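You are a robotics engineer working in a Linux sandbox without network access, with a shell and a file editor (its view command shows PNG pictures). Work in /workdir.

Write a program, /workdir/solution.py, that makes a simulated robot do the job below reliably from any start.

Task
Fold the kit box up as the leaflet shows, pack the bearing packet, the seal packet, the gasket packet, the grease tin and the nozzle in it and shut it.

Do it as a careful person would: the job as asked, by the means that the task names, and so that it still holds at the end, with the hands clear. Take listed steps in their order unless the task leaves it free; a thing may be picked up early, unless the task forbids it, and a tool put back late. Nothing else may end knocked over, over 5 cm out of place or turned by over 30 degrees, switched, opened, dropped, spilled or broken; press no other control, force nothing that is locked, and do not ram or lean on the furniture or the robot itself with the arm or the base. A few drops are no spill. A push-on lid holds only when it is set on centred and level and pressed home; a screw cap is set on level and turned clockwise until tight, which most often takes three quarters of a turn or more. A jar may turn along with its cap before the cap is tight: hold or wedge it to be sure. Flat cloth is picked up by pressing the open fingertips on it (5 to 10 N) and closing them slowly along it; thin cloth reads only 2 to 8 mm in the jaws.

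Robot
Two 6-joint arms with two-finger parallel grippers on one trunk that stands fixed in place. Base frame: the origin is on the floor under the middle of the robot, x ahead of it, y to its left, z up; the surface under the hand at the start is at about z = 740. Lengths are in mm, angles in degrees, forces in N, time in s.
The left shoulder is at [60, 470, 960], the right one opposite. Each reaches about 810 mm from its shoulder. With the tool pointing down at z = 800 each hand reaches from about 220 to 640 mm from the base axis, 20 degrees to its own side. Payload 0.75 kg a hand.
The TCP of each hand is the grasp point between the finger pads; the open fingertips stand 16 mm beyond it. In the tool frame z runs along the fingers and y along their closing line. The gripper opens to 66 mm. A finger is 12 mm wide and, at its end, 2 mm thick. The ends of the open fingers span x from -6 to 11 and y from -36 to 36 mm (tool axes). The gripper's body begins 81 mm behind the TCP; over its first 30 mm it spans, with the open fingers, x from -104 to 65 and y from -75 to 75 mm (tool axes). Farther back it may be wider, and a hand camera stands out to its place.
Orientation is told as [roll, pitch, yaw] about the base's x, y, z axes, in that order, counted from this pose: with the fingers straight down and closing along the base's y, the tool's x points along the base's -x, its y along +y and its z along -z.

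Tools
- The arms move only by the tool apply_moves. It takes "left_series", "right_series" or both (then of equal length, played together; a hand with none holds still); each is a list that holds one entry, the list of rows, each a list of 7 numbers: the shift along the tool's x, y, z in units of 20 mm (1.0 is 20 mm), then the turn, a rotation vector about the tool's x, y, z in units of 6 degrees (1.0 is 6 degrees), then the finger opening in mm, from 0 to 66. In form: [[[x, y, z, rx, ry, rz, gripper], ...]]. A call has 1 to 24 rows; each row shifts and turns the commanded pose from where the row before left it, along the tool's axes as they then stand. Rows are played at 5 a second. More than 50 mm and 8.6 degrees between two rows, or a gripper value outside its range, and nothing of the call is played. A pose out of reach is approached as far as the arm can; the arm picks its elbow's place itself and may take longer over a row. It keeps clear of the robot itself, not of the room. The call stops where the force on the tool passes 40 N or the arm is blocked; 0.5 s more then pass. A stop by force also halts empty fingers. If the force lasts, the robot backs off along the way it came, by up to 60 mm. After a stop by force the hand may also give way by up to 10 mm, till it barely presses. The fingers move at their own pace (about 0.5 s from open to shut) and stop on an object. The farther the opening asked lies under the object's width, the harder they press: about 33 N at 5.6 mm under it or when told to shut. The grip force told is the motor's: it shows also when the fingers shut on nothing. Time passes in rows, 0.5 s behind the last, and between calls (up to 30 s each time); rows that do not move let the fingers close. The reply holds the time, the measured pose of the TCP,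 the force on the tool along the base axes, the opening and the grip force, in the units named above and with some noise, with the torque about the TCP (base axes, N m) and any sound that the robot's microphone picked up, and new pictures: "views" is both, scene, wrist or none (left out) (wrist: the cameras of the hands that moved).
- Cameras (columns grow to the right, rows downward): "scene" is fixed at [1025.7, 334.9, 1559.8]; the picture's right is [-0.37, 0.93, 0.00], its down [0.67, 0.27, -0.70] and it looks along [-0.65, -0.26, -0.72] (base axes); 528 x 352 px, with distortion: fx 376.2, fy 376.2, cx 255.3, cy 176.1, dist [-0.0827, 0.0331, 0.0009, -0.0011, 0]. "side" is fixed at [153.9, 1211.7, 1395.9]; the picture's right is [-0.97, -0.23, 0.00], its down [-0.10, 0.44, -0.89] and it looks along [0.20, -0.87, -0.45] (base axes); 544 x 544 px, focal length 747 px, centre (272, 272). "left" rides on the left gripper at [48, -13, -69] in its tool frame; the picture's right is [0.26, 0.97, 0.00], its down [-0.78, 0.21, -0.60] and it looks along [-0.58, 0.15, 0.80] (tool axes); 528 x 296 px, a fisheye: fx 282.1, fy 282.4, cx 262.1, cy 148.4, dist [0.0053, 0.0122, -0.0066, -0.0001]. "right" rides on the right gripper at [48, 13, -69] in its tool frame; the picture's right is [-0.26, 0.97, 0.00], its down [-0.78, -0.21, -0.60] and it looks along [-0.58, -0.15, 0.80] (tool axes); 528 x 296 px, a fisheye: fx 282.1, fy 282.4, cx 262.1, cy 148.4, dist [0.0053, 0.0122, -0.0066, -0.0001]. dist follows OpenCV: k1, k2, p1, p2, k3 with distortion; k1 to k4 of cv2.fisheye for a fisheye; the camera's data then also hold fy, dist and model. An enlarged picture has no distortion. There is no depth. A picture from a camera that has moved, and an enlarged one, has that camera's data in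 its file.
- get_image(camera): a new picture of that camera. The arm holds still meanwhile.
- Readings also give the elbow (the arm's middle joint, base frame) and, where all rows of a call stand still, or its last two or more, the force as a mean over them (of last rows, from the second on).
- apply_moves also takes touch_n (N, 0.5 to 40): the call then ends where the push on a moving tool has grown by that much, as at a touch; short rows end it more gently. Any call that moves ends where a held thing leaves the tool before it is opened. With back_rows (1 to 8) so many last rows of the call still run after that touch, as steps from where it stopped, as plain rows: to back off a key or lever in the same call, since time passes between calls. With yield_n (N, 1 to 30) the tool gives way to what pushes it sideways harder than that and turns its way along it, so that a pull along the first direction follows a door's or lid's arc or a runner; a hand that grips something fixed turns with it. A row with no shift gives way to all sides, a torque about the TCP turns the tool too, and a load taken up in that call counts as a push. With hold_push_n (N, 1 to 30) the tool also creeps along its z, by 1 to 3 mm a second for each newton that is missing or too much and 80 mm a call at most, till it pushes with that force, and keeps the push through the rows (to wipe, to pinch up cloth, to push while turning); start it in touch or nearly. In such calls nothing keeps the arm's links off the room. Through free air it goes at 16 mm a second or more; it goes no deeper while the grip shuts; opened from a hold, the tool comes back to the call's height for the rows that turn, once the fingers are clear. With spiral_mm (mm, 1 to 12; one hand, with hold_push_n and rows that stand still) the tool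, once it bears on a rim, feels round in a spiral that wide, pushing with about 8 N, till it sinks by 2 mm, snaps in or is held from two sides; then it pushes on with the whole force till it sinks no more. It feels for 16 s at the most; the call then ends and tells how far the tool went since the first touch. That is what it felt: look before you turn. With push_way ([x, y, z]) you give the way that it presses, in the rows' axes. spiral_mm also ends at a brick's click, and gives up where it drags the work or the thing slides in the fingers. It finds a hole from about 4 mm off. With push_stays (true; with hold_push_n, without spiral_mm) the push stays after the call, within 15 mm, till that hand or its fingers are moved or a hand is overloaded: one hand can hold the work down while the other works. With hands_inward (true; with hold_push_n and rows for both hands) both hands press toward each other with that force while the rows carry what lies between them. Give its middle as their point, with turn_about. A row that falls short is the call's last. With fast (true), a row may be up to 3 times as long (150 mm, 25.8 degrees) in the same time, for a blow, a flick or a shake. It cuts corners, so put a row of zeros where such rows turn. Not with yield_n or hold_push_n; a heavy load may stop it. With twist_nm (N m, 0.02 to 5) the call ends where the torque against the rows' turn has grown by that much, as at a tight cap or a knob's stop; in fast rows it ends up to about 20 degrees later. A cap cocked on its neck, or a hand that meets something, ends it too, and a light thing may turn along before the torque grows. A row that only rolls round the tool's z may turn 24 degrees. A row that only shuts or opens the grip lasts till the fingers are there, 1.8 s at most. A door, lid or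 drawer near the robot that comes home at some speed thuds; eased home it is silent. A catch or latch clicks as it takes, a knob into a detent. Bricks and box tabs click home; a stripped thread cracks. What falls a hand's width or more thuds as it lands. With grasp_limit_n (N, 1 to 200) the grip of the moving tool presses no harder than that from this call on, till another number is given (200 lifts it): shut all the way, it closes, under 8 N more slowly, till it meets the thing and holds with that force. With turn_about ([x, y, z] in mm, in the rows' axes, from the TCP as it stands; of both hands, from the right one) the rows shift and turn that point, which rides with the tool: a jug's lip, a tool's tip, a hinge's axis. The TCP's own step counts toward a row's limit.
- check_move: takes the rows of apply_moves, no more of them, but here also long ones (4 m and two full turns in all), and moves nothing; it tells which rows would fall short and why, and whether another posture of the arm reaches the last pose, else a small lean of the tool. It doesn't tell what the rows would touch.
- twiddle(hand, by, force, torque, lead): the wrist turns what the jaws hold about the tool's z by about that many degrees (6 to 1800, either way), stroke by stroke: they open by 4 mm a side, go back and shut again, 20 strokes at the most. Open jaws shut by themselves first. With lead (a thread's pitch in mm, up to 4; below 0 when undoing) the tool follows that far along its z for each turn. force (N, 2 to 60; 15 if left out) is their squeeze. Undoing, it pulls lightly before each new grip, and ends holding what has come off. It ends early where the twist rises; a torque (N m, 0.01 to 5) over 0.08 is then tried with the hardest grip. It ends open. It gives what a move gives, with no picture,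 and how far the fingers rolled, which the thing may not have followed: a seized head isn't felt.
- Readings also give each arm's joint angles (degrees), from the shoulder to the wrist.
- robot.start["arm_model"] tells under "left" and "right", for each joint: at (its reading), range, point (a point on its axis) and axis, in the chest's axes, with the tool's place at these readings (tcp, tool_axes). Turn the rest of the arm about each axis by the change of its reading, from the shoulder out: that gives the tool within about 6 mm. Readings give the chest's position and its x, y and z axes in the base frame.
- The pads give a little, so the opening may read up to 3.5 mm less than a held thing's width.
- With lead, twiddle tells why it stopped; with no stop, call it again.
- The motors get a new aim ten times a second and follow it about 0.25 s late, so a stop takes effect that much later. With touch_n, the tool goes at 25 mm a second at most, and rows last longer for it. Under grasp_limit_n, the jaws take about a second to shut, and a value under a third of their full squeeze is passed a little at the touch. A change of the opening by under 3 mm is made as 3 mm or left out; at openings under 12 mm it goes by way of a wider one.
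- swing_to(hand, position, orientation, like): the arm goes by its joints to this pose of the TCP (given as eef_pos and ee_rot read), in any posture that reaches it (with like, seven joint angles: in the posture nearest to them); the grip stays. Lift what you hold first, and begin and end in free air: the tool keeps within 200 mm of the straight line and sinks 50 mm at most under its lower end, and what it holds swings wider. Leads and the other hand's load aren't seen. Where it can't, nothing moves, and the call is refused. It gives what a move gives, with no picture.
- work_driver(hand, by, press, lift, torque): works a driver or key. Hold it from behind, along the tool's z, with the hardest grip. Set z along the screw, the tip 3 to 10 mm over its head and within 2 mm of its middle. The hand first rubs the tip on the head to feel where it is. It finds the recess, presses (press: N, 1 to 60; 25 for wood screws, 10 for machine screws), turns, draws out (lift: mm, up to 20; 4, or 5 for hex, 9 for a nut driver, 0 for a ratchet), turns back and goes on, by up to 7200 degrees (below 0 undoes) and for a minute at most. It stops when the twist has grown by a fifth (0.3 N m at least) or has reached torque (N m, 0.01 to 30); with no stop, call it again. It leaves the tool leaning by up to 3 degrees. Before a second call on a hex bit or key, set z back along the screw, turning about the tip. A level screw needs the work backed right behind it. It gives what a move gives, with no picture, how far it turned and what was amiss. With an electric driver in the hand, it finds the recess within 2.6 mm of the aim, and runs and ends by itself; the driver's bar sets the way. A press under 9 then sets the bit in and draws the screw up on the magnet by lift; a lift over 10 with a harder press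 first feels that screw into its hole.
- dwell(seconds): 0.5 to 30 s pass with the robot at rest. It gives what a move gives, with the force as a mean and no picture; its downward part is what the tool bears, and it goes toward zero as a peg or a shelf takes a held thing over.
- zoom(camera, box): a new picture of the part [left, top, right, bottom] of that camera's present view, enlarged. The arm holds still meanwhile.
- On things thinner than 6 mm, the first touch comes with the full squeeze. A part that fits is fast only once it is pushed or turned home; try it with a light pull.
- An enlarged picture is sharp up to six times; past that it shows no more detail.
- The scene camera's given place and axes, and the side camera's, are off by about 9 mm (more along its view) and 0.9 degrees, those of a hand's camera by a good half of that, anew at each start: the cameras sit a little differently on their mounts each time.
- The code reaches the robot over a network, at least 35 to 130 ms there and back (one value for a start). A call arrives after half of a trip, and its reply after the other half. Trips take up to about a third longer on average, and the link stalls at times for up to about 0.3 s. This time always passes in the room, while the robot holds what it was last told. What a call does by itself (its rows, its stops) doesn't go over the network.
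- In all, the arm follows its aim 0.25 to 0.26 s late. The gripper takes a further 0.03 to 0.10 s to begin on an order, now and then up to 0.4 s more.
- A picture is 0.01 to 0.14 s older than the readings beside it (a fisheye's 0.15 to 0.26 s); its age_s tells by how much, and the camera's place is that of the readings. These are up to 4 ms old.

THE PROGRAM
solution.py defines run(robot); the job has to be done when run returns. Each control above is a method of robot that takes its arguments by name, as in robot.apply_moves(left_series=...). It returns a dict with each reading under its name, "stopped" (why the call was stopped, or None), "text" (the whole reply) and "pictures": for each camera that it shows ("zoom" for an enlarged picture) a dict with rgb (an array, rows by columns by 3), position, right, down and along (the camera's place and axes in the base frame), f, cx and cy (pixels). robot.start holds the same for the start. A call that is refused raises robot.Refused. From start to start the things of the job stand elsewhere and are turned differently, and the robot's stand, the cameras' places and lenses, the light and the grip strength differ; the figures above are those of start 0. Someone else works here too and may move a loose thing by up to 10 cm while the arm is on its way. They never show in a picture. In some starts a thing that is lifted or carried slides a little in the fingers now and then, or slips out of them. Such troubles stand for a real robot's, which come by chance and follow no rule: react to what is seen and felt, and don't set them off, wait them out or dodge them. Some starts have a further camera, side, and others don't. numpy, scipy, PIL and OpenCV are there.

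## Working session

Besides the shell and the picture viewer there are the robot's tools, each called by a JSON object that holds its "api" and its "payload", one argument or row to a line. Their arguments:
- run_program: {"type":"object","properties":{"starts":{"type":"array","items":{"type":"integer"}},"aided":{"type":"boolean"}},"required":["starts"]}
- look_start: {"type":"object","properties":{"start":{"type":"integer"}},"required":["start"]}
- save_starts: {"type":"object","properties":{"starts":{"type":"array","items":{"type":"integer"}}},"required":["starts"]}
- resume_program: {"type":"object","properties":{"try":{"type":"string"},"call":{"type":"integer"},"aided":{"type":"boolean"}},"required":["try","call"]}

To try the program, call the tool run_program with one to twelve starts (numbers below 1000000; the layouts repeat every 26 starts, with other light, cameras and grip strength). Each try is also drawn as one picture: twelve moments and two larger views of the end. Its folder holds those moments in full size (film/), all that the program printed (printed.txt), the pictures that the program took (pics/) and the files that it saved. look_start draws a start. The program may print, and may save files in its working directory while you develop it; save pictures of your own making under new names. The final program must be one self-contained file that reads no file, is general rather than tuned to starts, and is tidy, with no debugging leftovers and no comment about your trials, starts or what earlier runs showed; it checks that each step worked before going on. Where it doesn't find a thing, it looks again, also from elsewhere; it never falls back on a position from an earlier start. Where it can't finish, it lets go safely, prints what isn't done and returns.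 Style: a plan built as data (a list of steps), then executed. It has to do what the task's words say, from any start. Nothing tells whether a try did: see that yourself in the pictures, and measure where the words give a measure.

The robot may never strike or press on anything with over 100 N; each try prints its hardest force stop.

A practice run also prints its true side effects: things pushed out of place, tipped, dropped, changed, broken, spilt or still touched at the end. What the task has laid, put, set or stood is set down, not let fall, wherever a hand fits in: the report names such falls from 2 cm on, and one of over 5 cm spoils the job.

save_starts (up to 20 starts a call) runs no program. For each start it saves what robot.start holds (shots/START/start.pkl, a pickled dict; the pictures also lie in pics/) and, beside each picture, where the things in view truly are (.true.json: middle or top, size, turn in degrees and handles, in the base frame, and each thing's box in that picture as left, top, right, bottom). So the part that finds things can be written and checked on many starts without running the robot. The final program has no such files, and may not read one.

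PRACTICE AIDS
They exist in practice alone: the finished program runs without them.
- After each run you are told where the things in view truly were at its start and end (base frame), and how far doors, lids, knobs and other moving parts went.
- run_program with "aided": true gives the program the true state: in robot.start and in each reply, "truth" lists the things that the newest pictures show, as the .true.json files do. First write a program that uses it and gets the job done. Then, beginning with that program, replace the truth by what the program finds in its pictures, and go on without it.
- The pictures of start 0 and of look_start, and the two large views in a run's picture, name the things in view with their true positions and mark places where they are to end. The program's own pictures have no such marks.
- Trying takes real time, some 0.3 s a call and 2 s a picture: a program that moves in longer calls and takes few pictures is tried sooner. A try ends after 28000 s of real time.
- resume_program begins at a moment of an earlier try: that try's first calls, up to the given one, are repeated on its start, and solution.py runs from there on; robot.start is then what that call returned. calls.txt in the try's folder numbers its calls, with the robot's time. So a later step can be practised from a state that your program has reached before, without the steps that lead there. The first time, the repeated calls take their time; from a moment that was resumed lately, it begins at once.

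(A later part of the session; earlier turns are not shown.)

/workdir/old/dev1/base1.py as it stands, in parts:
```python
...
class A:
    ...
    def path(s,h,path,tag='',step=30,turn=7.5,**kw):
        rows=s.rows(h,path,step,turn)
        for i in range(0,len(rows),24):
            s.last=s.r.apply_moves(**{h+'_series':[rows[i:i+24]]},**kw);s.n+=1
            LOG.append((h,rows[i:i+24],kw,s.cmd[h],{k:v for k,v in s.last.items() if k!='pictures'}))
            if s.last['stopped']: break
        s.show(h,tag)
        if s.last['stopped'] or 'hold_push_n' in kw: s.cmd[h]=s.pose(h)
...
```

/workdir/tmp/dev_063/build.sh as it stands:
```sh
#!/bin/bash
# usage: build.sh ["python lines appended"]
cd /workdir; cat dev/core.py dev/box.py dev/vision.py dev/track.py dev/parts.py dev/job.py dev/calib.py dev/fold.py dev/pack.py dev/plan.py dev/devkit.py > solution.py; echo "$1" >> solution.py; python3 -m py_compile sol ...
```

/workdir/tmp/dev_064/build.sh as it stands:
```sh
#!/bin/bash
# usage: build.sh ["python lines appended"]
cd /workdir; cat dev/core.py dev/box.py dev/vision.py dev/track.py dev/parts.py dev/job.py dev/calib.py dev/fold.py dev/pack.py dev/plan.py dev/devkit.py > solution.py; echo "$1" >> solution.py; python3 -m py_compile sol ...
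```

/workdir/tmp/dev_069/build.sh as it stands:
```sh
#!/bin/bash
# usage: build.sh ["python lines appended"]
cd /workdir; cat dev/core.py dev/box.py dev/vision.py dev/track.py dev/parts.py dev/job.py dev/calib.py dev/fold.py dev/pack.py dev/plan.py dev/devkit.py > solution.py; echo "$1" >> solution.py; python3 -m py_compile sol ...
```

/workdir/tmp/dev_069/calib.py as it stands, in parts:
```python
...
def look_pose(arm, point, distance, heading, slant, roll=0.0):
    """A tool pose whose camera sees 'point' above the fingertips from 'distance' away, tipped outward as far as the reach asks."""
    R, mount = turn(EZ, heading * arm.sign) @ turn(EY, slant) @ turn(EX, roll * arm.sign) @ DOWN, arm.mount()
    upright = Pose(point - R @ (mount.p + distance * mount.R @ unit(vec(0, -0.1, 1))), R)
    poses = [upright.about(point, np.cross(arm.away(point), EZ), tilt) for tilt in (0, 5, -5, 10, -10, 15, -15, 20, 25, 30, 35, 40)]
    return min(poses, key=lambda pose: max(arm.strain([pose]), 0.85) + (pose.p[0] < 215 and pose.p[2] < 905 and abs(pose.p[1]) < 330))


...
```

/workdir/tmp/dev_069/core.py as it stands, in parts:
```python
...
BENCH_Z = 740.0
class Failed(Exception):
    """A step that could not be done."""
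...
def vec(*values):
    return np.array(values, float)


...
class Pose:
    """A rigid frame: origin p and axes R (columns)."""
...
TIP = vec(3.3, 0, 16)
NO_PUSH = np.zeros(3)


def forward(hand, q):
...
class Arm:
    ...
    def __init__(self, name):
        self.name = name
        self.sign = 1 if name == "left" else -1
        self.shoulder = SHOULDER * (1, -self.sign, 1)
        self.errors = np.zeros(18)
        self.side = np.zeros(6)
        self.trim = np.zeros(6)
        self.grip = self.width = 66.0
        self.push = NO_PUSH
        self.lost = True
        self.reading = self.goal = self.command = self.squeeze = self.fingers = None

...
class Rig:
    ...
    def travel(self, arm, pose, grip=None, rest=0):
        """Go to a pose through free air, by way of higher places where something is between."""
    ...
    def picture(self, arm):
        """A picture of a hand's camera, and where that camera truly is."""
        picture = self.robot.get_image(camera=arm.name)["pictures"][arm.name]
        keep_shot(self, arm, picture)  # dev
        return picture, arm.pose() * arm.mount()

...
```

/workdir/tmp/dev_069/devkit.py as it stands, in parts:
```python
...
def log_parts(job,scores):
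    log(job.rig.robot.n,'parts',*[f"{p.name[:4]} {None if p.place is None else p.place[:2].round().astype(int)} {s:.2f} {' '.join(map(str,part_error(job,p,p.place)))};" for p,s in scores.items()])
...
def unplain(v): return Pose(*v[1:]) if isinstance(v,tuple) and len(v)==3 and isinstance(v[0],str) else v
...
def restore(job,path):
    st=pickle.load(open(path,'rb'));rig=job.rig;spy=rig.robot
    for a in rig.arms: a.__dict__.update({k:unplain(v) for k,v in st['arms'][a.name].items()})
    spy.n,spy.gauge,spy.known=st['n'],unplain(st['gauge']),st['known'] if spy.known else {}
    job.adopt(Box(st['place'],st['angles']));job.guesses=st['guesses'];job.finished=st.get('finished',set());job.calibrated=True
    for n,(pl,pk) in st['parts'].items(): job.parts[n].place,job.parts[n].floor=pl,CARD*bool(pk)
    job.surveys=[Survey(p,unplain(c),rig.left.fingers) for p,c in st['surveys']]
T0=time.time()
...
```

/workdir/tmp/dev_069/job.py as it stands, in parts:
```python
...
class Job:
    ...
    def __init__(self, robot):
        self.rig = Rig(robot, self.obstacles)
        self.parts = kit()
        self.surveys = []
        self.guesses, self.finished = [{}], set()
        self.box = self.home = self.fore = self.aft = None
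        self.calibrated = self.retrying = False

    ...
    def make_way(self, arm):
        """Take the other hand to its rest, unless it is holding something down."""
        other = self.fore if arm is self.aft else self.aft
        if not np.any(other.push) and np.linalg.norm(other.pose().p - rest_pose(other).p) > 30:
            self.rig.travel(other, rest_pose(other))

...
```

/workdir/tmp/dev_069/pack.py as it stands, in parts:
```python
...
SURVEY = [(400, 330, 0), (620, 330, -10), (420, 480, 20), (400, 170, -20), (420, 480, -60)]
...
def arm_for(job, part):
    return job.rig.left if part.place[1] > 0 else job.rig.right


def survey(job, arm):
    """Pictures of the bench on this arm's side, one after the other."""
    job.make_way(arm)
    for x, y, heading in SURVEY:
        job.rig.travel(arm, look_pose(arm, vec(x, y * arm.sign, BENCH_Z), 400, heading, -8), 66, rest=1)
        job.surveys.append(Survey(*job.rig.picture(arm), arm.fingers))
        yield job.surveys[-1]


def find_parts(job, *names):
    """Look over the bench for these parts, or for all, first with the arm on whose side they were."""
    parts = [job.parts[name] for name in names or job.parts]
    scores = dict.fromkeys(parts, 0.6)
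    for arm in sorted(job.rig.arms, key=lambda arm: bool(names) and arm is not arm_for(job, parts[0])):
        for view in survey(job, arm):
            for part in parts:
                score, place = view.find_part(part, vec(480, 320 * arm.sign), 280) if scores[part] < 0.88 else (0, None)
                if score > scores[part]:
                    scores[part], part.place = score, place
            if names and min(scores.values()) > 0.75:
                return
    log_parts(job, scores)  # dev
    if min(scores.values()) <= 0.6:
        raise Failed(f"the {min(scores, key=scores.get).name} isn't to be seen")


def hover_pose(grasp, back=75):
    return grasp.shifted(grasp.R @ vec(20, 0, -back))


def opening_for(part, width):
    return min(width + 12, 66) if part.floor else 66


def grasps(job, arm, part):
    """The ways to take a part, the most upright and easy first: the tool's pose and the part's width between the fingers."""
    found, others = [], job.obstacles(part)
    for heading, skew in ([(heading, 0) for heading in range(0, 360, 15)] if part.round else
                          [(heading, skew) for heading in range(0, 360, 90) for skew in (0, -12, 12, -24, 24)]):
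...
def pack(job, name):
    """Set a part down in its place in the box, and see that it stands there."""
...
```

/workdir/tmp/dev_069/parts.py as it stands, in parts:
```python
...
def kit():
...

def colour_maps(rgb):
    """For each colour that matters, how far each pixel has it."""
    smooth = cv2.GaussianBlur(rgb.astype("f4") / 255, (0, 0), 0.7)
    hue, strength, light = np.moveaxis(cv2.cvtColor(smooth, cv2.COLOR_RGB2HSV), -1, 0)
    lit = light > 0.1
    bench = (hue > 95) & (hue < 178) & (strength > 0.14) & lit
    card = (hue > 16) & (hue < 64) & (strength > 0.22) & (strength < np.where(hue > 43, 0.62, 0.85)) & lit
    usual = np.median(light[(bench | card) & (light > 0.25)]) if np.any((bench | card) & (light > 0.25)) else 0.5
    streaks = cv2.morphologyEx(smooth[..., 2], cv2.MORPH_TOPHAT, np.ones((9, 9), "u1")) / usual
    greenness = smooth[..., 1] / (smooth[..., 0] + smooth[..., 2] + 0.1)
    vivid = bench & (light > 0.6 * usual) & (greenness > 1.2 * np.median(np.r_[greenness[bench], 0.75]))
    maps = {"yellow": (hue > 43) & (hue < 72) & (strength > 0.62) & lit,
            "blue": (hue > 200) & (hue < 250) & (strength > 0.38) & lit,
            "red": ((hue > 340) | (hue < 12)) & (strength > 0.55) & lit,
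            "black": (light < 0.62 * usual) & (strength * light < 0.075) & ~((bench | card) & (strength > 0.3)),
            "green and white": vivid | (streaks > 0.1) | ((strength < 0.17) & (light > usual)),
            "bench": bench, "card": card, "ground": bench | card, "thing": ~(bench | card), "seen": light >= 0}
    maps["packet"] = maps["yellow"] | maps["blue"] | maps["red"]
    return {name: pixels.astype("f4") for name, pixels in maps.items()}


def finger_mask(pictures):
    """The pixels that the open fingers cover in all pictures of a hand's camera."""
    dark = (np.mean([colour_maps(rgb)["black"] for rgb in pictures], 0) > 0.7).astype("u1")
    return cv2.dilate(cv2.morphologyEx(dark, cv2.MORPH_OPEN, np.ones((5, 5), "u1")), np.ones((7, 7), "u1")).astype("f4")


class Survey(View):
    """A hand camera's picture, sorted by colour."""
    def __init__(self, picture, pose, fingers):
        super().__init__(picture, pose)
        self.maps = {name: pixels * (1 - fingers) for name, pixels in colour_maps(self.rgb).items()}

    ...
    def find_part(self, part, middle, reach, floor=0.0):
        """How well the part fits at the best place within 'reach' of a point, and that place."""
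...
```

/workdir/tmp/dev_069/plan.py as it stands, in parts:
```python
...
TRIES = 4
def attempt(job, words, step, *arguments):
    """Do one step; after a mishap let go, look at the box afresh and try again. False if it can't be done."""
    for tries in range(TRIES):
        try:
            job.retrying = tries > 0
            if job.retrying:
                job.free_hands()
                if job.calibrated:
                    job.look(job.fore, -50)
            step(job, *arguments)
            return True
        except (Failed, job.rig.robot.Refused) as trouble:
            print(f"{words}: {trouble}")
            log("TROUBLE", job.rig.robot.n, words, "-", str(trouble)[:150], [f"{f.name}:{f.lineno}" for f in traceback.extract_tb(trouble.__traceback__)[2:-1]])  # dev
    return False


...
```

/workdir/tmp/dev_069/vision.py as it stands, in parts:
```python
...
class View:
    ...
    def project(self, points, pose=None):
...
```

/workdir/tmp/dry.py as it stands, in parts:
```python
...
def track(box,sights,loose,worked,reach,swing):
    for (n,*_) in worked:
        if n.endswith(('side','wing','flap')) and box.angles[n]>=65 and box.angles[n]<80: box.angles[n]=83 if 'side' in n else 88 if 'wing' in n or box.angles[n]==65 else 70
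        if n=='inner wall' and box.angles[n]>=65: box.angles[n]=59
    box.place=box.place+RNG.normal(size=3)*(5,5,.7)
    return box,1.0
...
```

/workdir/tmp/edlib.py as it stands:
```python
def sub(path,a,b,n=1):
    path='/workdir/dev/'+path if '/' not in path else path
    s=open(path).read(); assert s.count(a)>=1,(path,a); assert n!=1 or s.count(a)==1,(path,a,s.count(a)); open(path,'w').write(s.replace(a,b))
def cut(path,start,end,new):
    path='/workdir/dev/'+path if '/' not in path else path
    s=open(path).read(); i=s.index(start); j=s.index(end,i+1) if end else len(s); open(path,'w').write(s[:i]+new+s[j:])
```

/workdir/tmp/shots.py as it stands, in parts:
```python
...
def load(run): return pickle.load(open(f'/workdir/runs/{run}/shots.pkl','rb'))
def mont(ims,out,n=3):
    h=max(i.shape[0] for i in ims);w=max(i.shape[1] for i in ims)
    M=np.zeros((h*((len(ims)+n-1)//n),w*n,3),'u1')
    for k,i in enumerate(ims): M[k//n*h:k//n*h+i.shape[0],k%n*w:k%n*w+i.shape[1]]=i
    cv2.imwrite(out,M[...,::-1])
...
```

```bash
cd /workdir; cat dev/calib.py; grep -n "rgb\|colour" dev/vision.py dev/track.py; sed -n '/^class Sight/,/def edges/p' dev/track.py
```

```text
def rest_pose(arm):
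    return Pose([290, 400 * arm.sign, 960], DOWN)


def look_pose(arm, point, distance, heading, slant, roll=0.0):
    """A tool pose whose camera sees 'point' above the fingertips from 'distance' away, tipped outward as far as the reach asks."""
    R, mount = turn(EZ, heading * arm.sign) @ turn(EY, slant) @ turn(EX, roll * arm.sign) @ DOWN, arm.mount()
    upright = Pose(point - R @ (mount.p + distance * mount.R @ unit(vec(0, -0.1, 1))), R)
    poses = [upright.about(point, np.cross(arm.away(point), EZ), tilt) for tilt in (0, 5, -5, 10, -10, 15, -15, 20, 25, 30, 35, 40)]
    return min(poses, key=lambda pose: max(arm.strain([pose]), 0.85) + (pose.p[0] < 215 and pose.p[2] < 905 and abs(pose.p[1]) < 330))


CALIBRATION_LOOKS = [(0, 0, 300, 0), (-55, -10, 260, 12), (-110, -5, 240, -10), (-150, -25, 230, 15), (-60, -25, 215, -20),
                     (20, -15, 230, 10)]


def find_blank_first(job):
    """Look for the flat blank with the fixed cameras, and with the hands' too if those don't show it well."""
    rig = job.rig
    for arm in rig.arms:
        rig.swing(arm, rest_pose(arm))
    views = [View(rig.robot.get_image(camera=name)["pictures"][name]) for name in ("scene", "side") if name in rig.robot.start["pictures"]]
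    place, score = find_blank(views)
    if score < 0.45:
        for arm in rig.arms:
            rig.travel(arm, look_pose(arm, vec(420, 40 * arm.sign, BENCH_Z), 420, -60, -5), 66, rest=1)
            views.append(View(*rig.picture(arm)))
            rig.travel(arm, rest_pose(arm))
        place, score = find_blank(views)
    log("blank", place, score)  # dev
    if score < 0.15:
        raise Failed("the blank isn't to be seen")
    job.adopt(Box(place))


def calibrate(job):
    """Look at the flat blank from all sides with both hands, which tells the arms' errors and the blank's place."""
    rig, place, looks, fingers = job.rig, job.box.place, [], []
    for arm in rig.arms:
        pictures = []
        for k, (heading, slant, distance, roll) in enumerate(CALIBRATION_LOOKS):
            blank = on_bench(*place)
            point = max((blank(vec(x, y, 0)) for x in (-1, 1) for y in (20, -130)), key=lambda p: p[1] * arm.sign)
            rig.travel(arm, look_pose(arm, np.maximum(point, (340, -999, 0)), distance, heading, slant, roll), 66, rest=1)
            view = View(rig.picture(arm)[0])
            pictures.append(view.rgb)
            if k == 0:
                offset, information, share = fit_fingers(view, arm.mount(np.zeros(18)), arm.width)
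                log("fingers", offset, share)  # dev
                if share > 0.6:
                    fingers.append((arm, offset, whitener(information, vec(0.3, 0.3, 0.3, 0.1, 0.1, 0.1))))
                    arm.errors[6:12] = offset
            doubt = vec(15, 15, 15, 4, 4, 4) / (1 + k)**0.5
            camera, information, count, share = fit_blank(view, blank.inverse() * arm.pose() * arm.mount(), doubt)
            if count > 60 and share > 0.5:
                looks.append((arm, arm.reading, arm.side, camera, whitener(information, LOOK_SLOP)))
                place, misses = solve_errors(rig.arms, place, looks, fingers)
            else: log("look lost", k, count, share)  # dev
        arm.fingers = finger_mask(pictures)
        rig.travel(arm, rest_pose(arm))
        if sum(look[0] is arm for look in looks) < 3:
            raise Failed(f"the {arm.name} camera doesn't make out the blank")
        log(arm.name, place, arm.errors[:12].round(1).tolist(), misses.std().round(2))  # dev
    job.adopt(Box(place))
    job.calibrated = True
dev/vision.py:9:        self.rgb = picture["rgb"]
dev/vision.py:83:    light = cv2.GaussianBlur(view.rgb.max(2).astype("f4"), (0, 0), 0.8)
dev/vision.py:129:def dark_mask(rgb):
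dev/vision.py:130:    dark = (cv2.GaussianBlur(rgb.max(2), (0, 0), 1) < 55).astype("u1")
dev/vision.py:136:    brown = cv2.GaussianBlur(view.rgb[..., 0].astype("f4") - view.rgb[..., 2], (0, 0), 0.7)
dev/vision.py:138:    hidden = dark_mask(view.rgb).astype("f4")
dev/vision.py:160:        top = sample(view.rgb, view.project(np.dstack([xs, ys, xs * 0 + BENCH_Z + 2])), 0).astype("f4")
dev/track.py:65:        red, green, blue = np.moveaxis(cv2.GaussianBlur(self.rgb.astype("f4"), (0, 0), 0.7), -1, 0)
dev/track.py:66:        tint, maps = (2 * red - green - blue) / (2 * red + green + blue + 40), colour_maps(self.rgb)
class Sight(View):
    """A hand camera's picture, prepared for finding the card's edges."""

    def __init__(self, picture, pose, fingers):
        super().__init__(picture, pose)
        red, green, blue = np.moveaxis(cv2.GaussianBlur(self.rgb.astype("f4"), (0, 0), 0.7), -1, 0)
        tint, maps = (2 * red - green - blue) / (2 * red + green + blue + 40), colour_maps(self.rgb)
        self.hidden = np.maximum(fingers, cv2.dilate(cv2.morphologyEx(maps["black"], cv2.MORPH_OPEN, disc(5)), disc(3)))
        bench, card = (np.median(np.r_[tint[(maps[name] > 0) & (self.hidden == 0)], usual]) for name, usual in (("bench", -0.2), ("card", 0.2)))
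        self.card = np.clip((tint - bench) / (card - bench), 0, 1).astype("f4")
        light = np.log(red + green + 40)
        rough = np.hypot(cv2.Sobel(light, -1, 1, 0), cv2.Sobel(light, -1, 0, 1))
        self.rough = (cv2.GaussianBlur(np.minimum(rough, 1), (0, 0), 1.3) - cv2.GaussianBlur(np.minimum(rough, 1), (0, 0), 5))

    def edges(self, frames, pose, chosen=slice(None)):
```

```bash
cd /workdir; grep -n "before > 18" dev/fold.py; sed -n 1,30p dev/vision.py; python3 - <<'EOF'
import sys; sys.path.insert(0,'tmp')
from edlib import *
p='dev/parts.py'
sub(p,'''def colour_maps(rgb):
    """For each colour that matters, how far each pixel has it."""
    smooth = cv2.GaussianBlur(rgb.astype("f4") / 255, (0, 0), 0.7)
    hue, strength, light = np.moveaxis(cv2.cvtColor(smooth, cv2.COLOR_RGB2HSV), -1, 0)
    lit = light > 0.1
''','''def shades(rgb):
    """The smoothed picture, and its hue, strength and light."""
    smooth = cv2.GaussianBlur(rgb.astype("f4") / 255, (0, 0), 0.7)
    return smooth, *np.moveaxis(cv2.cvtColor(smooth, cv2.COLOR_RGB2HSV), -1, 0)


def card_strength(pictures):
    """How strong the card's colour is in a camera's pictures of the blank, which tells that camera's cast."""
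    _, hue, strength, light = shades(np.vstack(pictures))
    return float(np.median(np.r_[strength[(hue > 22) & (hue < 60) & (strength > 0.08) & (light > 0.45)], USUAL_CAST]))


def colour_maps(rgb, cast=USUAL_CAST):
    """For each colour that matters, how far each pixel has it."""
    smooth, hue, strength, light = shades(rgb)
    lit, rich = light > 0.1, min(cast + 0.24, 0.62)
''')
sub(p,'(strength > 0.22) & (strength < np.where(hue > 43, 0.62, 0.85))','(strength > min(0.6 * cast, 0.22)) & (strength < np.where(hue > 43, rich, 0.85))')
sub(p,'(hue < 72) & (strength > 0.62) & lit','(hue < 72) & (strength > rich) & lit')
sub(p,'colour_maps(self.rgb).items()','colour_maps(self.rgb, picture["cast"]).items()')
sub('dev/track.py','colour_maps(self.rgb)','colour_maps(self.rgb, picture["cast"])')
c='dev/core.py'
sub(c,'NO_PUSH = np.zeros(3)\n','NO_PUSH = np.zeros(3)\nUSUAL_CAST = 0.38\n')
sub(c,'        self.lost = True\n        self.reading','        self.cast = USUAL_CAST\n        self.lost = True\n        self.reading')
sub(c,'picture = self.robot.get_image(camera=arm.name)["pictures"][arm.name]','picture = dict(self.robot.get_image(camera=arm.name)["pictures"][arm.name], cast=arm.cast)')
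sub('dev/calib.py','arm.fingers = finger_mask(pictures)','arm.fingers, arm.cast = finger_mask(pictures), card_strength(pictures)')
sub('dev/calib.py','misses.std().round(2))  # dev','misses.std().round(2), round(arm.cast, 2))  # dev')
sub('dev/devkit.py',"Survey(p,unplain(c)","Survey({'cast':.38,**p},unplain(c)")
EOF
dev/build.sh ''
cat > tmp/reg.py <<'EOF'
import sys; sys.path.insert(0,'tmp')
from shots import *
runs=sorted(glob.glob('runs/069_*'))+sorted(glob.glob('runs/06[1-4]_*'))
seen=set();k=0
for r in runs:
    st=r.split('start')[1]
    if st in seen or not os.path.exists(r+'/shots.pkl'): continue
    seen.add(st);k+=1
    if k%2!=int(sys.argv[1]): continue
    sh=[s for s in load(r[5:]) if s[0]!='look'];line=st.rjust(2)
    for arm,names in(('left',('bearing packet','seal packet','gasket packet')),('right',('grease tin','nozzle'))):
        own=[s for s in sh if s[1]==arm]
        cal=[cv2.imdecode(s[3],1) for s in own if s[0]<32][-6:]
        cast,fing=S.card_strength(cal),S.finger_mask(cal)
        sv=[s for s in own if s[0]>=32][:5]
        line+=f' | {cast:.2f}'
        res={}
        for c in(.38,cast):
            vs=[S.Survey(dict(s[2],rgb=cv2.imdecode(s[3],1),cast=c),S.Pose(*s[4]),fing) for s in sv]
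            for n in names:
                t=np.array(sv[0][5][n]['centre'][:2]) if n in sv[0][5] else np.array(sv[-1][5][n]['centre'][:2])
                sc=sorted(v.find_part(S.kit()[n],t,40)[0] for v in vs)
                res.setdefault(n,[]).append(sc[-1])
        line+=''.join(f' {n[:2]} {a:.2f}>{b:.2f}' for n,(a,b) in res.items())
    print(line,flush=True)
EOF
(python3 tmp/reg.py 0 > tmp/r0.txt 2>&1 & python3 tmp/reg.py 1 > tmp/r1.txt 2>&1; wait); cat tmp/r0.txt tmp/r1.txt | sort -n
```

```text
270:            job.expect({name: before + 15}, *([{name: 62}] if before > 18 else []))


# ---------------------------------------------------------------- cameras

class View:
    """A picture with its camera's lens and pose."""

    def __init__(self, picture, pose=None):
        self.rgb = picture["rgb"]
        self.lens = {key: picture.get(key) for key in ("f", "fy", "cx", "cy", "dist", "model")}
        self.pose = pose or Pose(picture["position"], np.column_stack([picture[k] for k in ("right", "down", "along")]))

    def project(self, points, pose=None):
        pose, lens = pose or self.pose, self.lens
        x, y, z = np.moveaxis((points - pose.p) @ pose.R, -1, 0)
        k = lens["dist"]
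        if lens["model"] == "fisheye":
            radius = np.hypot(x, y) + 1e-9
            angle = np.minimum(np.arctan2(radius, z), 1.6)
            scale = angle * (1 + k[0] * angle**2 + k[1] * angle**4 + k[2] * angle**6 + k[3] * angle**8) / radius
            x, y = x * scale, y * scale
        else:
            x, y = x / np.maximum(z, 1), y / np.maximum(z, 1)
            if k is not None:
                r2 = np.minimum(x * x + y * y, 2)
                scale = 1 + k[0] * r2 + k[1] * r2**2 + k[4] * r2**3
                x, y = (x * scale + 2 * k[2] * x * y + k[3] * (r2 + 2 * x * x),
                        y * scale + k[2] * (r2 + 2 * y * y) + 2 * k[3] * x * y)
        return np.stack([lens["cx"] + lens["f"] * x, lens["cy"] + (lens["fy"] or lens["f"]) * y], -1)

 0 | 0.38 be 0.87>0.87 se 0.94>0.94 ga 0.91>0.91 | 0.44 gr 0.83>0.83 no 0.90>0.90
 1 | 0.33 be 0.80>0.81 se 0.94>0.94 ga 0.91>0.91 | 0.38 gr 0.84>0.84 no 0.78>0.78
 2 | 0.42 be 0.79>0.79 se 0.95>0.95 ga 0.90>0.90 | 0.37 gr 0.78>0.78 no 0.79>0.79
 3 | 0.42 be 0.84>0.84 se 0.93>0.93 ga 0.90>0.90 | 0.44 gr 0.78>0.78 no 0.87>0.87
 4 | 0.40 be 0.80>0.80 se 0.94>0.94 ga 0.91>0.91 | 0.32 gr 0.83>0.83 no 0.79>0.79
 5 | 0.34 be 0.84>0.86 se 0.91>0.91 ga 0.91>0.91 | 0.43 gr 0.88>0.88 no 0.85>0.85
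 6 | 0.29 be 0.83>0.88 se 0.92>0.92 ga 0.78>0.78 | 0.31 gr 0.90>0.90 no 0.76>0.76
 7 | 0.40 be 0.82>0.82 se 0.93>0.93 ga 0.91>0.91 | 0.35 gr 0.82>0.82 no 0.85>0.85
 8 | 0.29 be 0.82>0.87 se 0.92>0.92 ga 0.91>0.91 | 0.30 gr 0.84>0.84 no 0.74>0.74
 9 | 0.48 be 0.82>0.82 se 0.93>0.93 ga 0.86>0.86 | 0.46 gr 0.85>0.85 no 0.87>0.87
10 | 0.41 be 0.84>0.84 se 0.93>0.93 ga 0.89>0.89 | 0.34 gr 0.86>0.86 no 0.73>0.73
11 | 0.41 be 0.80>0.80 se 0.93>0.93 ga 0.86>0.86 | 0.38 gr 0.84>0.84 no 0.83>0.83
12 | 0.44 be 0.81>0.81 se 0.95>0.95 ga 0.87>0.87 | 0.44 gr 0.87>0.87 no 0.89>0.89
13 | 0.46 be 0.88>0.88 se 0.94>0.94 ga 0.84>0.84 | 0.49 gr 0.80>0.80 no 0.89>0.89
14 | 0.40 be 0.79>0.79 se 0.94>0.94 ga 0.90>0.90 | 0.39 gr 0.86>0.86 no 0.87>0.87
15 | 0.45 be 0.78>0.78 se 0.94>0.94 ga 0.84>0.84 | 0.44 gr 0.84>0.84 no 0.79>0.79
16 | 0.42 be 0.76>0.76 se 0.94>0.94 ga 0.89>0.89 | 0.34 gr 0.90>0.90 no 0.63>0.63
17 | 0.37 be 0.74>0.75 se 0.93>0.93 ga 0.82>0.82 | 0.39 gr 0.81>0.81 no 0.87>0.87
18 | 0.27 be 0.81>0.88 se 0.92>0.92 ga 0.90>0.90 | 0.35 gr 0.84>0.84 no 0.78>0.78
19 | 0.51 be 0.68>0.68 se 0.94>0.94 ga 0.81>0.81 | 0.48 gr 0.82>0.82 no 0.82>0.82
20 | 0.27 be 0.88>0.92 se 0.94>0.94 ga 0.91>0.90 | 0.29 gr 0.90>0.90 no 0.73>0.73
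21 | 0.42 be 0.81>0.81 se 0.95>0.95 ga 0.90>0.90 | 0.36 gr 0.87>0.87 no 0.81>0.81
22 | 0.23 be 0.49>0.93 se 0.93>0.93 ga 0.91>0.91 | 0.29 gr 0.89>0.89 no 0.80>0.80
23 | 0.41 be 0.75>0.75 se 0.95>0.95 ga 0.89>0.89 | 0.36 gr 0.88>0.88 no 0.84>0.84
24 | 0.42 be 0.80>0.80 se 0.94>0.94 ga 0.92>0.92 | 0.49 gr 0.84>0.84 no 0.88>0.88
25 | 0.41 be 0.72>0.72 se 0.94>0.94 ga 0.91>0.91 | 0.41 gr 0.81>0.81 no 0.84>0.84
```

```bash
cd /workdir; cat > tmp/vw.py <<'EOF'
import sys; sys.path.insert(0,'tmp')
from shots import *
ims=[]
for r,arm,n in(('069_start19','left','bearing packet'),('069_start25','left','bearing packet'),('069_start16','right','nozzle'),('069_start20','right','nozzle')):
    own=[s for s in load(r) if s[0]!='look' and s[1]==arm]
    cal=[cv2.imdecode(s[3],1) for s in own if s[0]<32][-6:]
    cast,fing=S.card_strength(cal),S.finger_mask(cal)
    sv=[s for s in own if s[0]>=32][:5];t=np.array(sv[-1][5][n]['centre'])
    k=0
    for s in sv:
        v=S.Survey(dict(s[2],rgb=cv2.imdecode(s[3],1),cast=cast),S.Pose(*s[4]),fing)
        sc=v.find_part(S.kit()[n],t[:2],40)[0]
        x,y=v.project(t).astype(int)
        if not(35<x<490 and 35<y<260) or k>2: continue
        k+=1;print(r,round(float(sc),2),end='; ')
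        crop=lambda a:cv2.resize(a[y-35:y+35,x-35:x+35],None,fx=3,fy=3,interpolation=cv2.INTER_NEAREST)
        m=np.dstack([v.maps['card'],v.maps['bench'],v.maps[S.kit()[n].colour]])*255
        ims+=[crop(v.rgb),crop(m.astype('u1'))]
    ims+=[np.zeros((210,210,3),'u1')]*(6-2*k)
mont(ims,'tmp/m.png',6)
EOF
python3 tmp/vw.py
```

```text
069_start19 0.56; 069_start19 0.68; 069_start19 0.0; 069_start25 0.61; 069_start25 0.72; 069_start25 0.0; 069_start16 0.63; 069_start16 0.55; 069_start16 0.0; 069_start20 0.73; 069_start20 0.73; 069_start20 0.63; 
```

View /workdir/tmp/m.png

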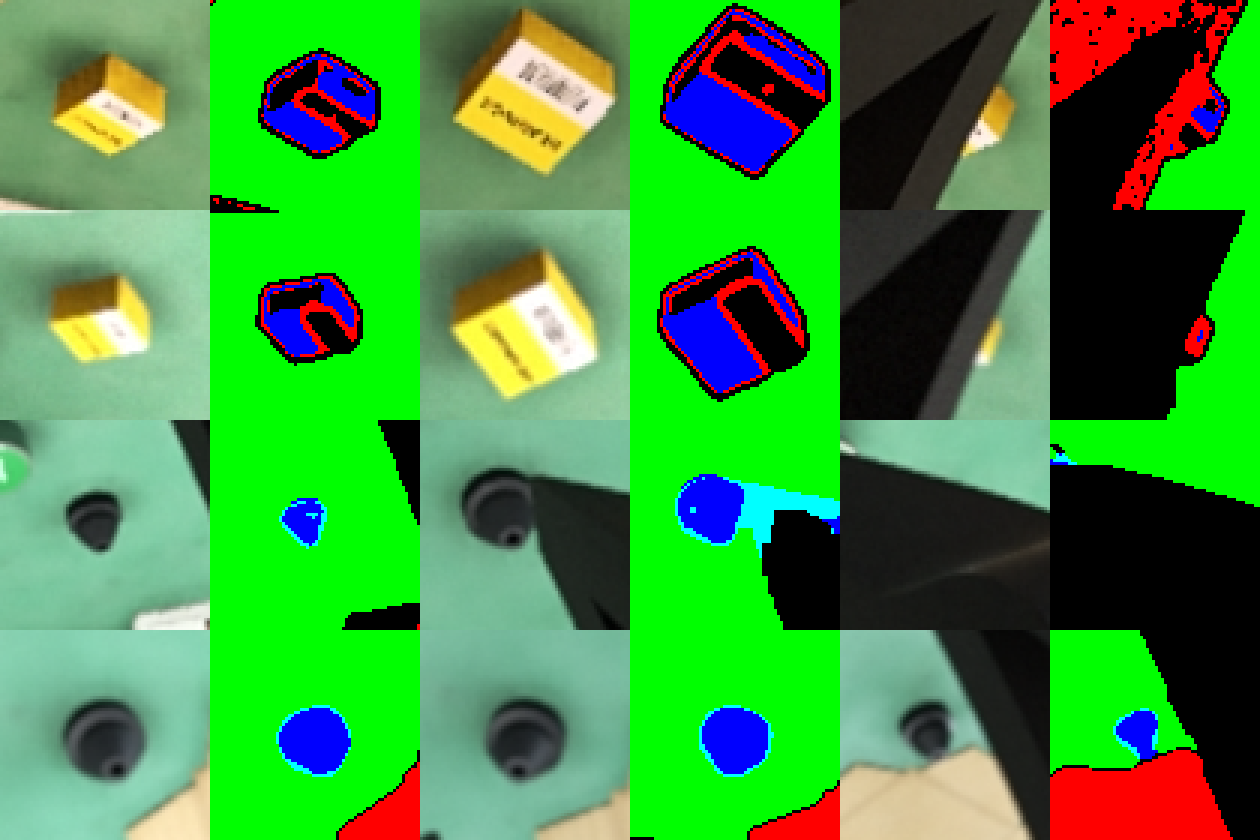

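```bash
cd /workdir; python3 - <<'EOF'
import sys; sys.path.insert(0,'tmp')
from edlib import *
p='dev/parts.py'
sub(p,'''    usual = np.median(light[(bench | card)''','''    card = ndimage.binary_opening(card, np.ones((3, 3)))
    usual = np.median(light[(bench | card)''')
k='dev/pack.py'
cut(k,'def survey(job, arm):','def hover_pose(','''def survey(job, arm):
    """Pictures of the bench on this arm's side, one after the other; from other headings after a mishap."""
    job.make_way(arm)
    for x, y, heading in SURVEY:
        job.rig.travel(arm, look_pose(arm, vec(x, y * arm.sign, BENCH_Z), 400, heading - 20 * job.retrying, -8), 66, rest=1)
        job.surveys.append(Survey(*job.rig.picture(arm), arm.fingers))
        yield job.surveys[-1]


def find_parts(job, *names):
    """Look over the bench for these parts, or for all, first with the arm on whose side they were; closer at doubtful ones."""
    parts = [job.parts[name] for name in names or job.parts]
    scores = dict.fromkeys(parts, 0.4)

    def seek(view, part, middle, reach):
        score, place = view.find_part(part, middle, reach)
        if score > scores[part]:
            scores[part], part.place = score, place

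    for arm in sorted(job.rig.arms, key=lambda arm: bool(names) and arm is not arm_for(job, parts[0])):
        for view in survey(job, arm):
            for part in parts:
                if scores[part] < 0.88:
                    seek(view, part, vec(480, 320 * arm.sign), 280)
            if names and min(scores.values()) > 0.75:
                return
    for part in parts:
        if 0.4 < scores[part] < 0.7:
            arm = arm_for(job, part)
            job.make_way(arm)
            job.rig.travel(arm, look_pose(arm, vec(*part.place[:2], BENCH_Z), 270, -20, -8), 66, rest=1)
            seek(Survey(*job.rig.picture(arm), arm.fingers), part, part.place, 40)
    log_parts(job, scores)  # dev
    if min(scores.values()) <= 0.6:
        raise Failed(f"the {min(scores, key=scores.get).name} isn't to be seen")


''')
sub('dev/plan.py','''    for tries in range(TRIES):
        try:
            job.retrying = tries > 0
            if job.retrying:''','''    for job.retrying in range(TRIES):
        try:
            if job.retrying:''')
sub('dev/job.py','self.calibrated = self.retrying = False','self.calibrated, self.retrying = False, 0')
EOF
dev/build.sh ''; sed -i 's/for c in(.38,cast)/for c in(cast,)/; s/{a:.2f}>{b:.2f}. for n,(a,b)/{a:.2f}'"'"' for n,(a,)/' tmp/reg.py
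(python3 tmp/reg.py 0 > tmp/r0.txt 2>&1 & python3 tmp/reg.py 1 > tmp/r1.txt 2>&1; wait); cat tmp/r0.txt tmp/r1.txt | sort -n | paste - - ; cat tmp/dry.py
```

```text
 0 | 0.38 be 0.94 se 0.94 ga 0.94 | 0.44 gr 0.83 no 0.90	 1 | 0.33 be 0.88 se 0.94 ga 0.92 | 0.38 gr 0.84 no 0.78
 2 | 0.42 be 0.89 se 0.95 ga 0.93 | 0.37 gr 0.78 no 0.79	 3 | 0.42 be 0.91 se 0.93 ga 0.89 | 0.44 gr 0.78 no 0.87
 4 | 0.40 be 0.90 se 0.94 ga 0.93 | 0.32 gr 0.83 no 0.79	 5 | 0.34 be 0.93 se 0.91 ga 0.94 | 0.43 gr 0.88 no 0.85
 6 | 0.29 be 0.94 se 0.92 ga 0.82 | 0.31 gr 0.90 no 0.76	 7 | 0.40 be 0.92 se 0.93 ga 0.94 | 0.35 gr 0.82 no 0.85
 8 | 0.29 be 0.95 se 0.92 ga 0.94 | 0.30 gr 0.84 no 0.74	 9 | 0.48 be 0.89 se 0.93 ga 0.90 | 0.46 gr 0.85 no 0.87
10 | 0.41 be 0.90 se 0.93 ga 0.89 | 0.34 gr 0.86 no 0.73	11 | 0.41 be 0.88 se 0.93 ga 0.92 | 0.38 gr 0.84 no 0.83
12 | 0.44 be 0.92 se 0.95 ga 0.89 | 0.44 gr 0.87 no 0.89	13 | 0.46 be 0.93 se 0.94 ga 0.89 | 0.49 gr 0.80 no 0.89
14 | 0.40 be 0.90 se 0.94 ga 0.91 | 0.39 gr 0.85 no 0.87	15 | 0.45 be 0.84 se 0.94 ga 0.84 | 0.44 gr 0.84 no 0.79
16 | 0.42 be 0.85 se 0.94 ga 0.90 | 0.34 gr 0.90 no 0.63	17 | 0.37 be 0.90 se 0.93 ga 0.84 | 0.39 gr 0.81 no 0.87
18 | 0.27 be 0.95 se 0.92 ga 0.93 | 0.35 gr 0.84 no 0.78	19 | 0.51 be 0.80 se 0.94 ga 0.82 | 0.48 gr 0.82 no 0.82
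20 | 0.27 be 0.95 se 0.94 ga 0.95 | 0.29 gr 0.90 no 0.73	21 | 0.42 be 0.91 se 0.95 ga 0.94 | 0.36 gr 0.87 no 0.81
22 | 0.23 be 0.95 se 0.93 ga 0.93 | 0.29 gr 0.89 no 0.80	23 | 0.41 be 0.86 se 0.95 ga 0.90 | 0.36 gr 0.88 no 0.84
24 | 0.42 be 0.92 se 0.94 ga 0.93 | 0.49 gr 0.84 no 0.88	25 | 0.41 be 0.84 se 0.94 ga 0.92 | 0.41 gr 0.81 no 0.84
# kinematic dry run: python3 tmp/dry.py layout...
import sys,os,pickle,importlib.util,numpy as np,glob,json,traceback,time
os.makedirs('/tmp/dry',exist_ok=True);os.chdir('/tmp/dry')
sp=importlib.util.spec_from_file_location('S','/workdir/solution.py');S=importlib.util.module_from_spec(sp);sp.loader.exec_module(S)
class Mock:
    class Refused(Exception): pass
    def __init__(s):
        s.cmd={h:S.Pose([330,300*k,980],S.DOWN) for h,k in(('left',1),('right',-1))};s.w={h:66 for h in s.cmd};s.q={};s.floor=0;s.rows=0;s.start=s.reply()
    def reply(s):
        r=dict(text='',stopped=None,pictures={k:{} for k in('scene','left','right','zoom')})
        for h,c in s.cmd.items():
            q=S.inverse(h,c,s.q.get(h))
            if q is None: S.log('MOCK: command out of reach',h,c.p.round());q=s.q[h]
            else: q=q+S.sag(q)
            s.q[h]=q;P=S.forward(h,q)
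            r.update({h+'_joint angles':np.insert(q,2,0),h+'_eef_pos':P.p,h+'_ee_rot':S.Rotation.from_matrix(P.R@S.DOWN).as_euler('xyz',degrees=True),h+'_width':max(s.w[h],7),h+'_gripper_force':9,h+'_wrist_force':[0,0,0]})
        return r
    def apply_moves(s,**k):
        for h in s.cmd:
            for row in k.get(h+'_series',[[]])[0]:
                c=s.cmd[h];s.cmd[h]=S.Pose(c.p+c.R@np.array(row[:3])*20,c.R@S.turn_by(np.array(row[3:6])*6));s.w[h]=row[6];assert 0<=row[6]<=66;s.rows+=1
        return s.reply()
    def swing_to(s,hand,position,orientation,like): s.cmd[hand]=S.Pose(position,S.Rotation.from_euler('xyz',orientation,degrees=True).as_matrix()@S.DOWN);return s.reply()
    def __getattr__(s,n): return lambda **k:s.reply()
S.print=lambda *a,**k:print(*a,**k) if k else 0;S.JOINT_FRICTION*=0;S.keep_shot=lambda *a:0;S.checkpoint=lambda *a:0;S.holds=lambda *a:True;S.Sight=lambda *a:0;S.log_look=lambda *a:0
def track(box,sights,loose,worked,reach,swing):
    for (n,*_) in worked:
        if n.endswith(('side','wing','flap')) and box.angles[n]>=65 and box.angles[n]<80: box.angles[n]=83 if 'side' in n else 88 if 'wing' in n or box.angles[n]==65 else 70
        if n=='inner wall' and box.angles[n]>=65: box.angles[n]=59
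    box.place=box.place+RNG.normal(size=3)*(5,5,.7)
    return box,1.0
S.track_box=track
class Sv:
    def __init__(s,*a): pass
    def find_part(s,part,m,reach,floor=0): return .9,(TR[part.name] if part.place is None else part.place).copy()
    def from_above(s,*a): return [np.ones(3)]
S.Survey=Sv;S.lid_gap=lambda *a:0;ph=S.press_tabs_home
def pth(job): job.rig.heard='click';ph(job)
S.press_tabs_home=pth;ll=S.lower_lid
def ll2(job):
    try: ll(job)
    except S.Failed as e:
        if 'slid' not in str(e): raise
S.lower_lid=ll2;S.held_up=lambda a:0
rt=S.Arm.rows_to;warn=[0]
def rows_to(s,q,*a):
    P=S.forward(s.name,q)
    if q[4]<6 or np.abs(q-s.goal).max()>25 or (P.p[0]<235 and P.p[2]<840 and abs(P.p[1])<330):
        warn[0]+=1
        if warn[0]%10==1: S.log('MOCK: wrist/platform',s.name,q.round(),P.p.round())
    return rt(s,q,*a)
S.Arm.rows_to=rows_to
def first(job):
    for a in job.rig.arms: job.rig.swing(a,S.rest_pose(a))
    job.adopt(S.Box(TR['kit box']));job.calibrated=True
S.PLAN[0]=('a',first);S.PLAN[1]=('b',lambda job:0);S.TRIES=1
for L in sys.argv[1:]:
    RNG=np.random.default_rng(int(L));TR={}
    for f in glob.glob(f'/workdir/shots/{L}/pics/*.true.json'):
        for t in json.load(open(f))['things']:
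            if 'centre' in t: TR[t['name']]=np.r_[t['centre'][:2],S.wrap(t.get('yaw',0)+(180 if t['name']=='kit box' else 90 if 'gasket' in t['name'] else 0))]
    for n in S.kit(): TR.setdefault(n,S.vec(480,400 if 'pack' in n else -420,0))
    if os.path.exists('log.txt'): os.remove('log.txt')
    m=Mock();t0=time.time();S.run(m);t=open('log.txt').read();i=t.find('Traceback');os.replace('log.txt',f'log{L}.txt')
    step='';out=[]
    for l in t.split('\n'):
        if l.startswith('=='): step=l.split()[1]
        if any(k in l for k in('MOCK','TROUBLE','tight')) and sum(o.startswith(step+':') for o in out)<2: out.append(step+':'+l.strip()[:230])
    print(L,t.split('\n')[-2],'rows',m.rows,'tops',[l.split()[3]+'/'+l.split()[5] for l in t.split('\n') if l.startswith('   carry')],*['\n   '+o for o in out])
    if i>=0: print('\n'.join(l[:150] for l in t[i:].split('\n') if not l.strip().startswith(('~','^')))[-700:])
```

```bash
cd /workdir; python3 - <<'EOF'
import sys; sys.path.insert(0,'tmp')
from edlib import *
sub('tmp/dry.py',"    return box,1.0\n","    box.angles={k:np.float64(v) for k,v in box.angles.items()}\n    return box,np.float64(1.0)\n")
sub('dev/plan.py','except (Failed, job.rig.robot.Refused) as trouble:','except Exception as trouble:')
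sub('dev/plan.py','words, "-", str(trouble)[:150],','words, "-", repr(trouble)[:150],')
EOF
dev/build.sh ''; python3 tmp/dry.py 22 15 2>&1 | tail -8; python3 -m pyflakes solution.py 2>&1 | head -5; rm -rf tmp/dev_069; cp -r dev tmp/dev_070
```

```text
22 END @923 8s cpu 8 rows 7289 tops ['38/0', '38/0', '66/0', '66/0', '66/6', '88/0', '93/0']
15 END @1030 16s cpu 17 rows 8219 tops ['38/0', '38/0', '45/0', '38/0', '38/0', '107/0', '68/0', '88/0', '66/0', '66/0']
python3.13: No module named pyflakes
```

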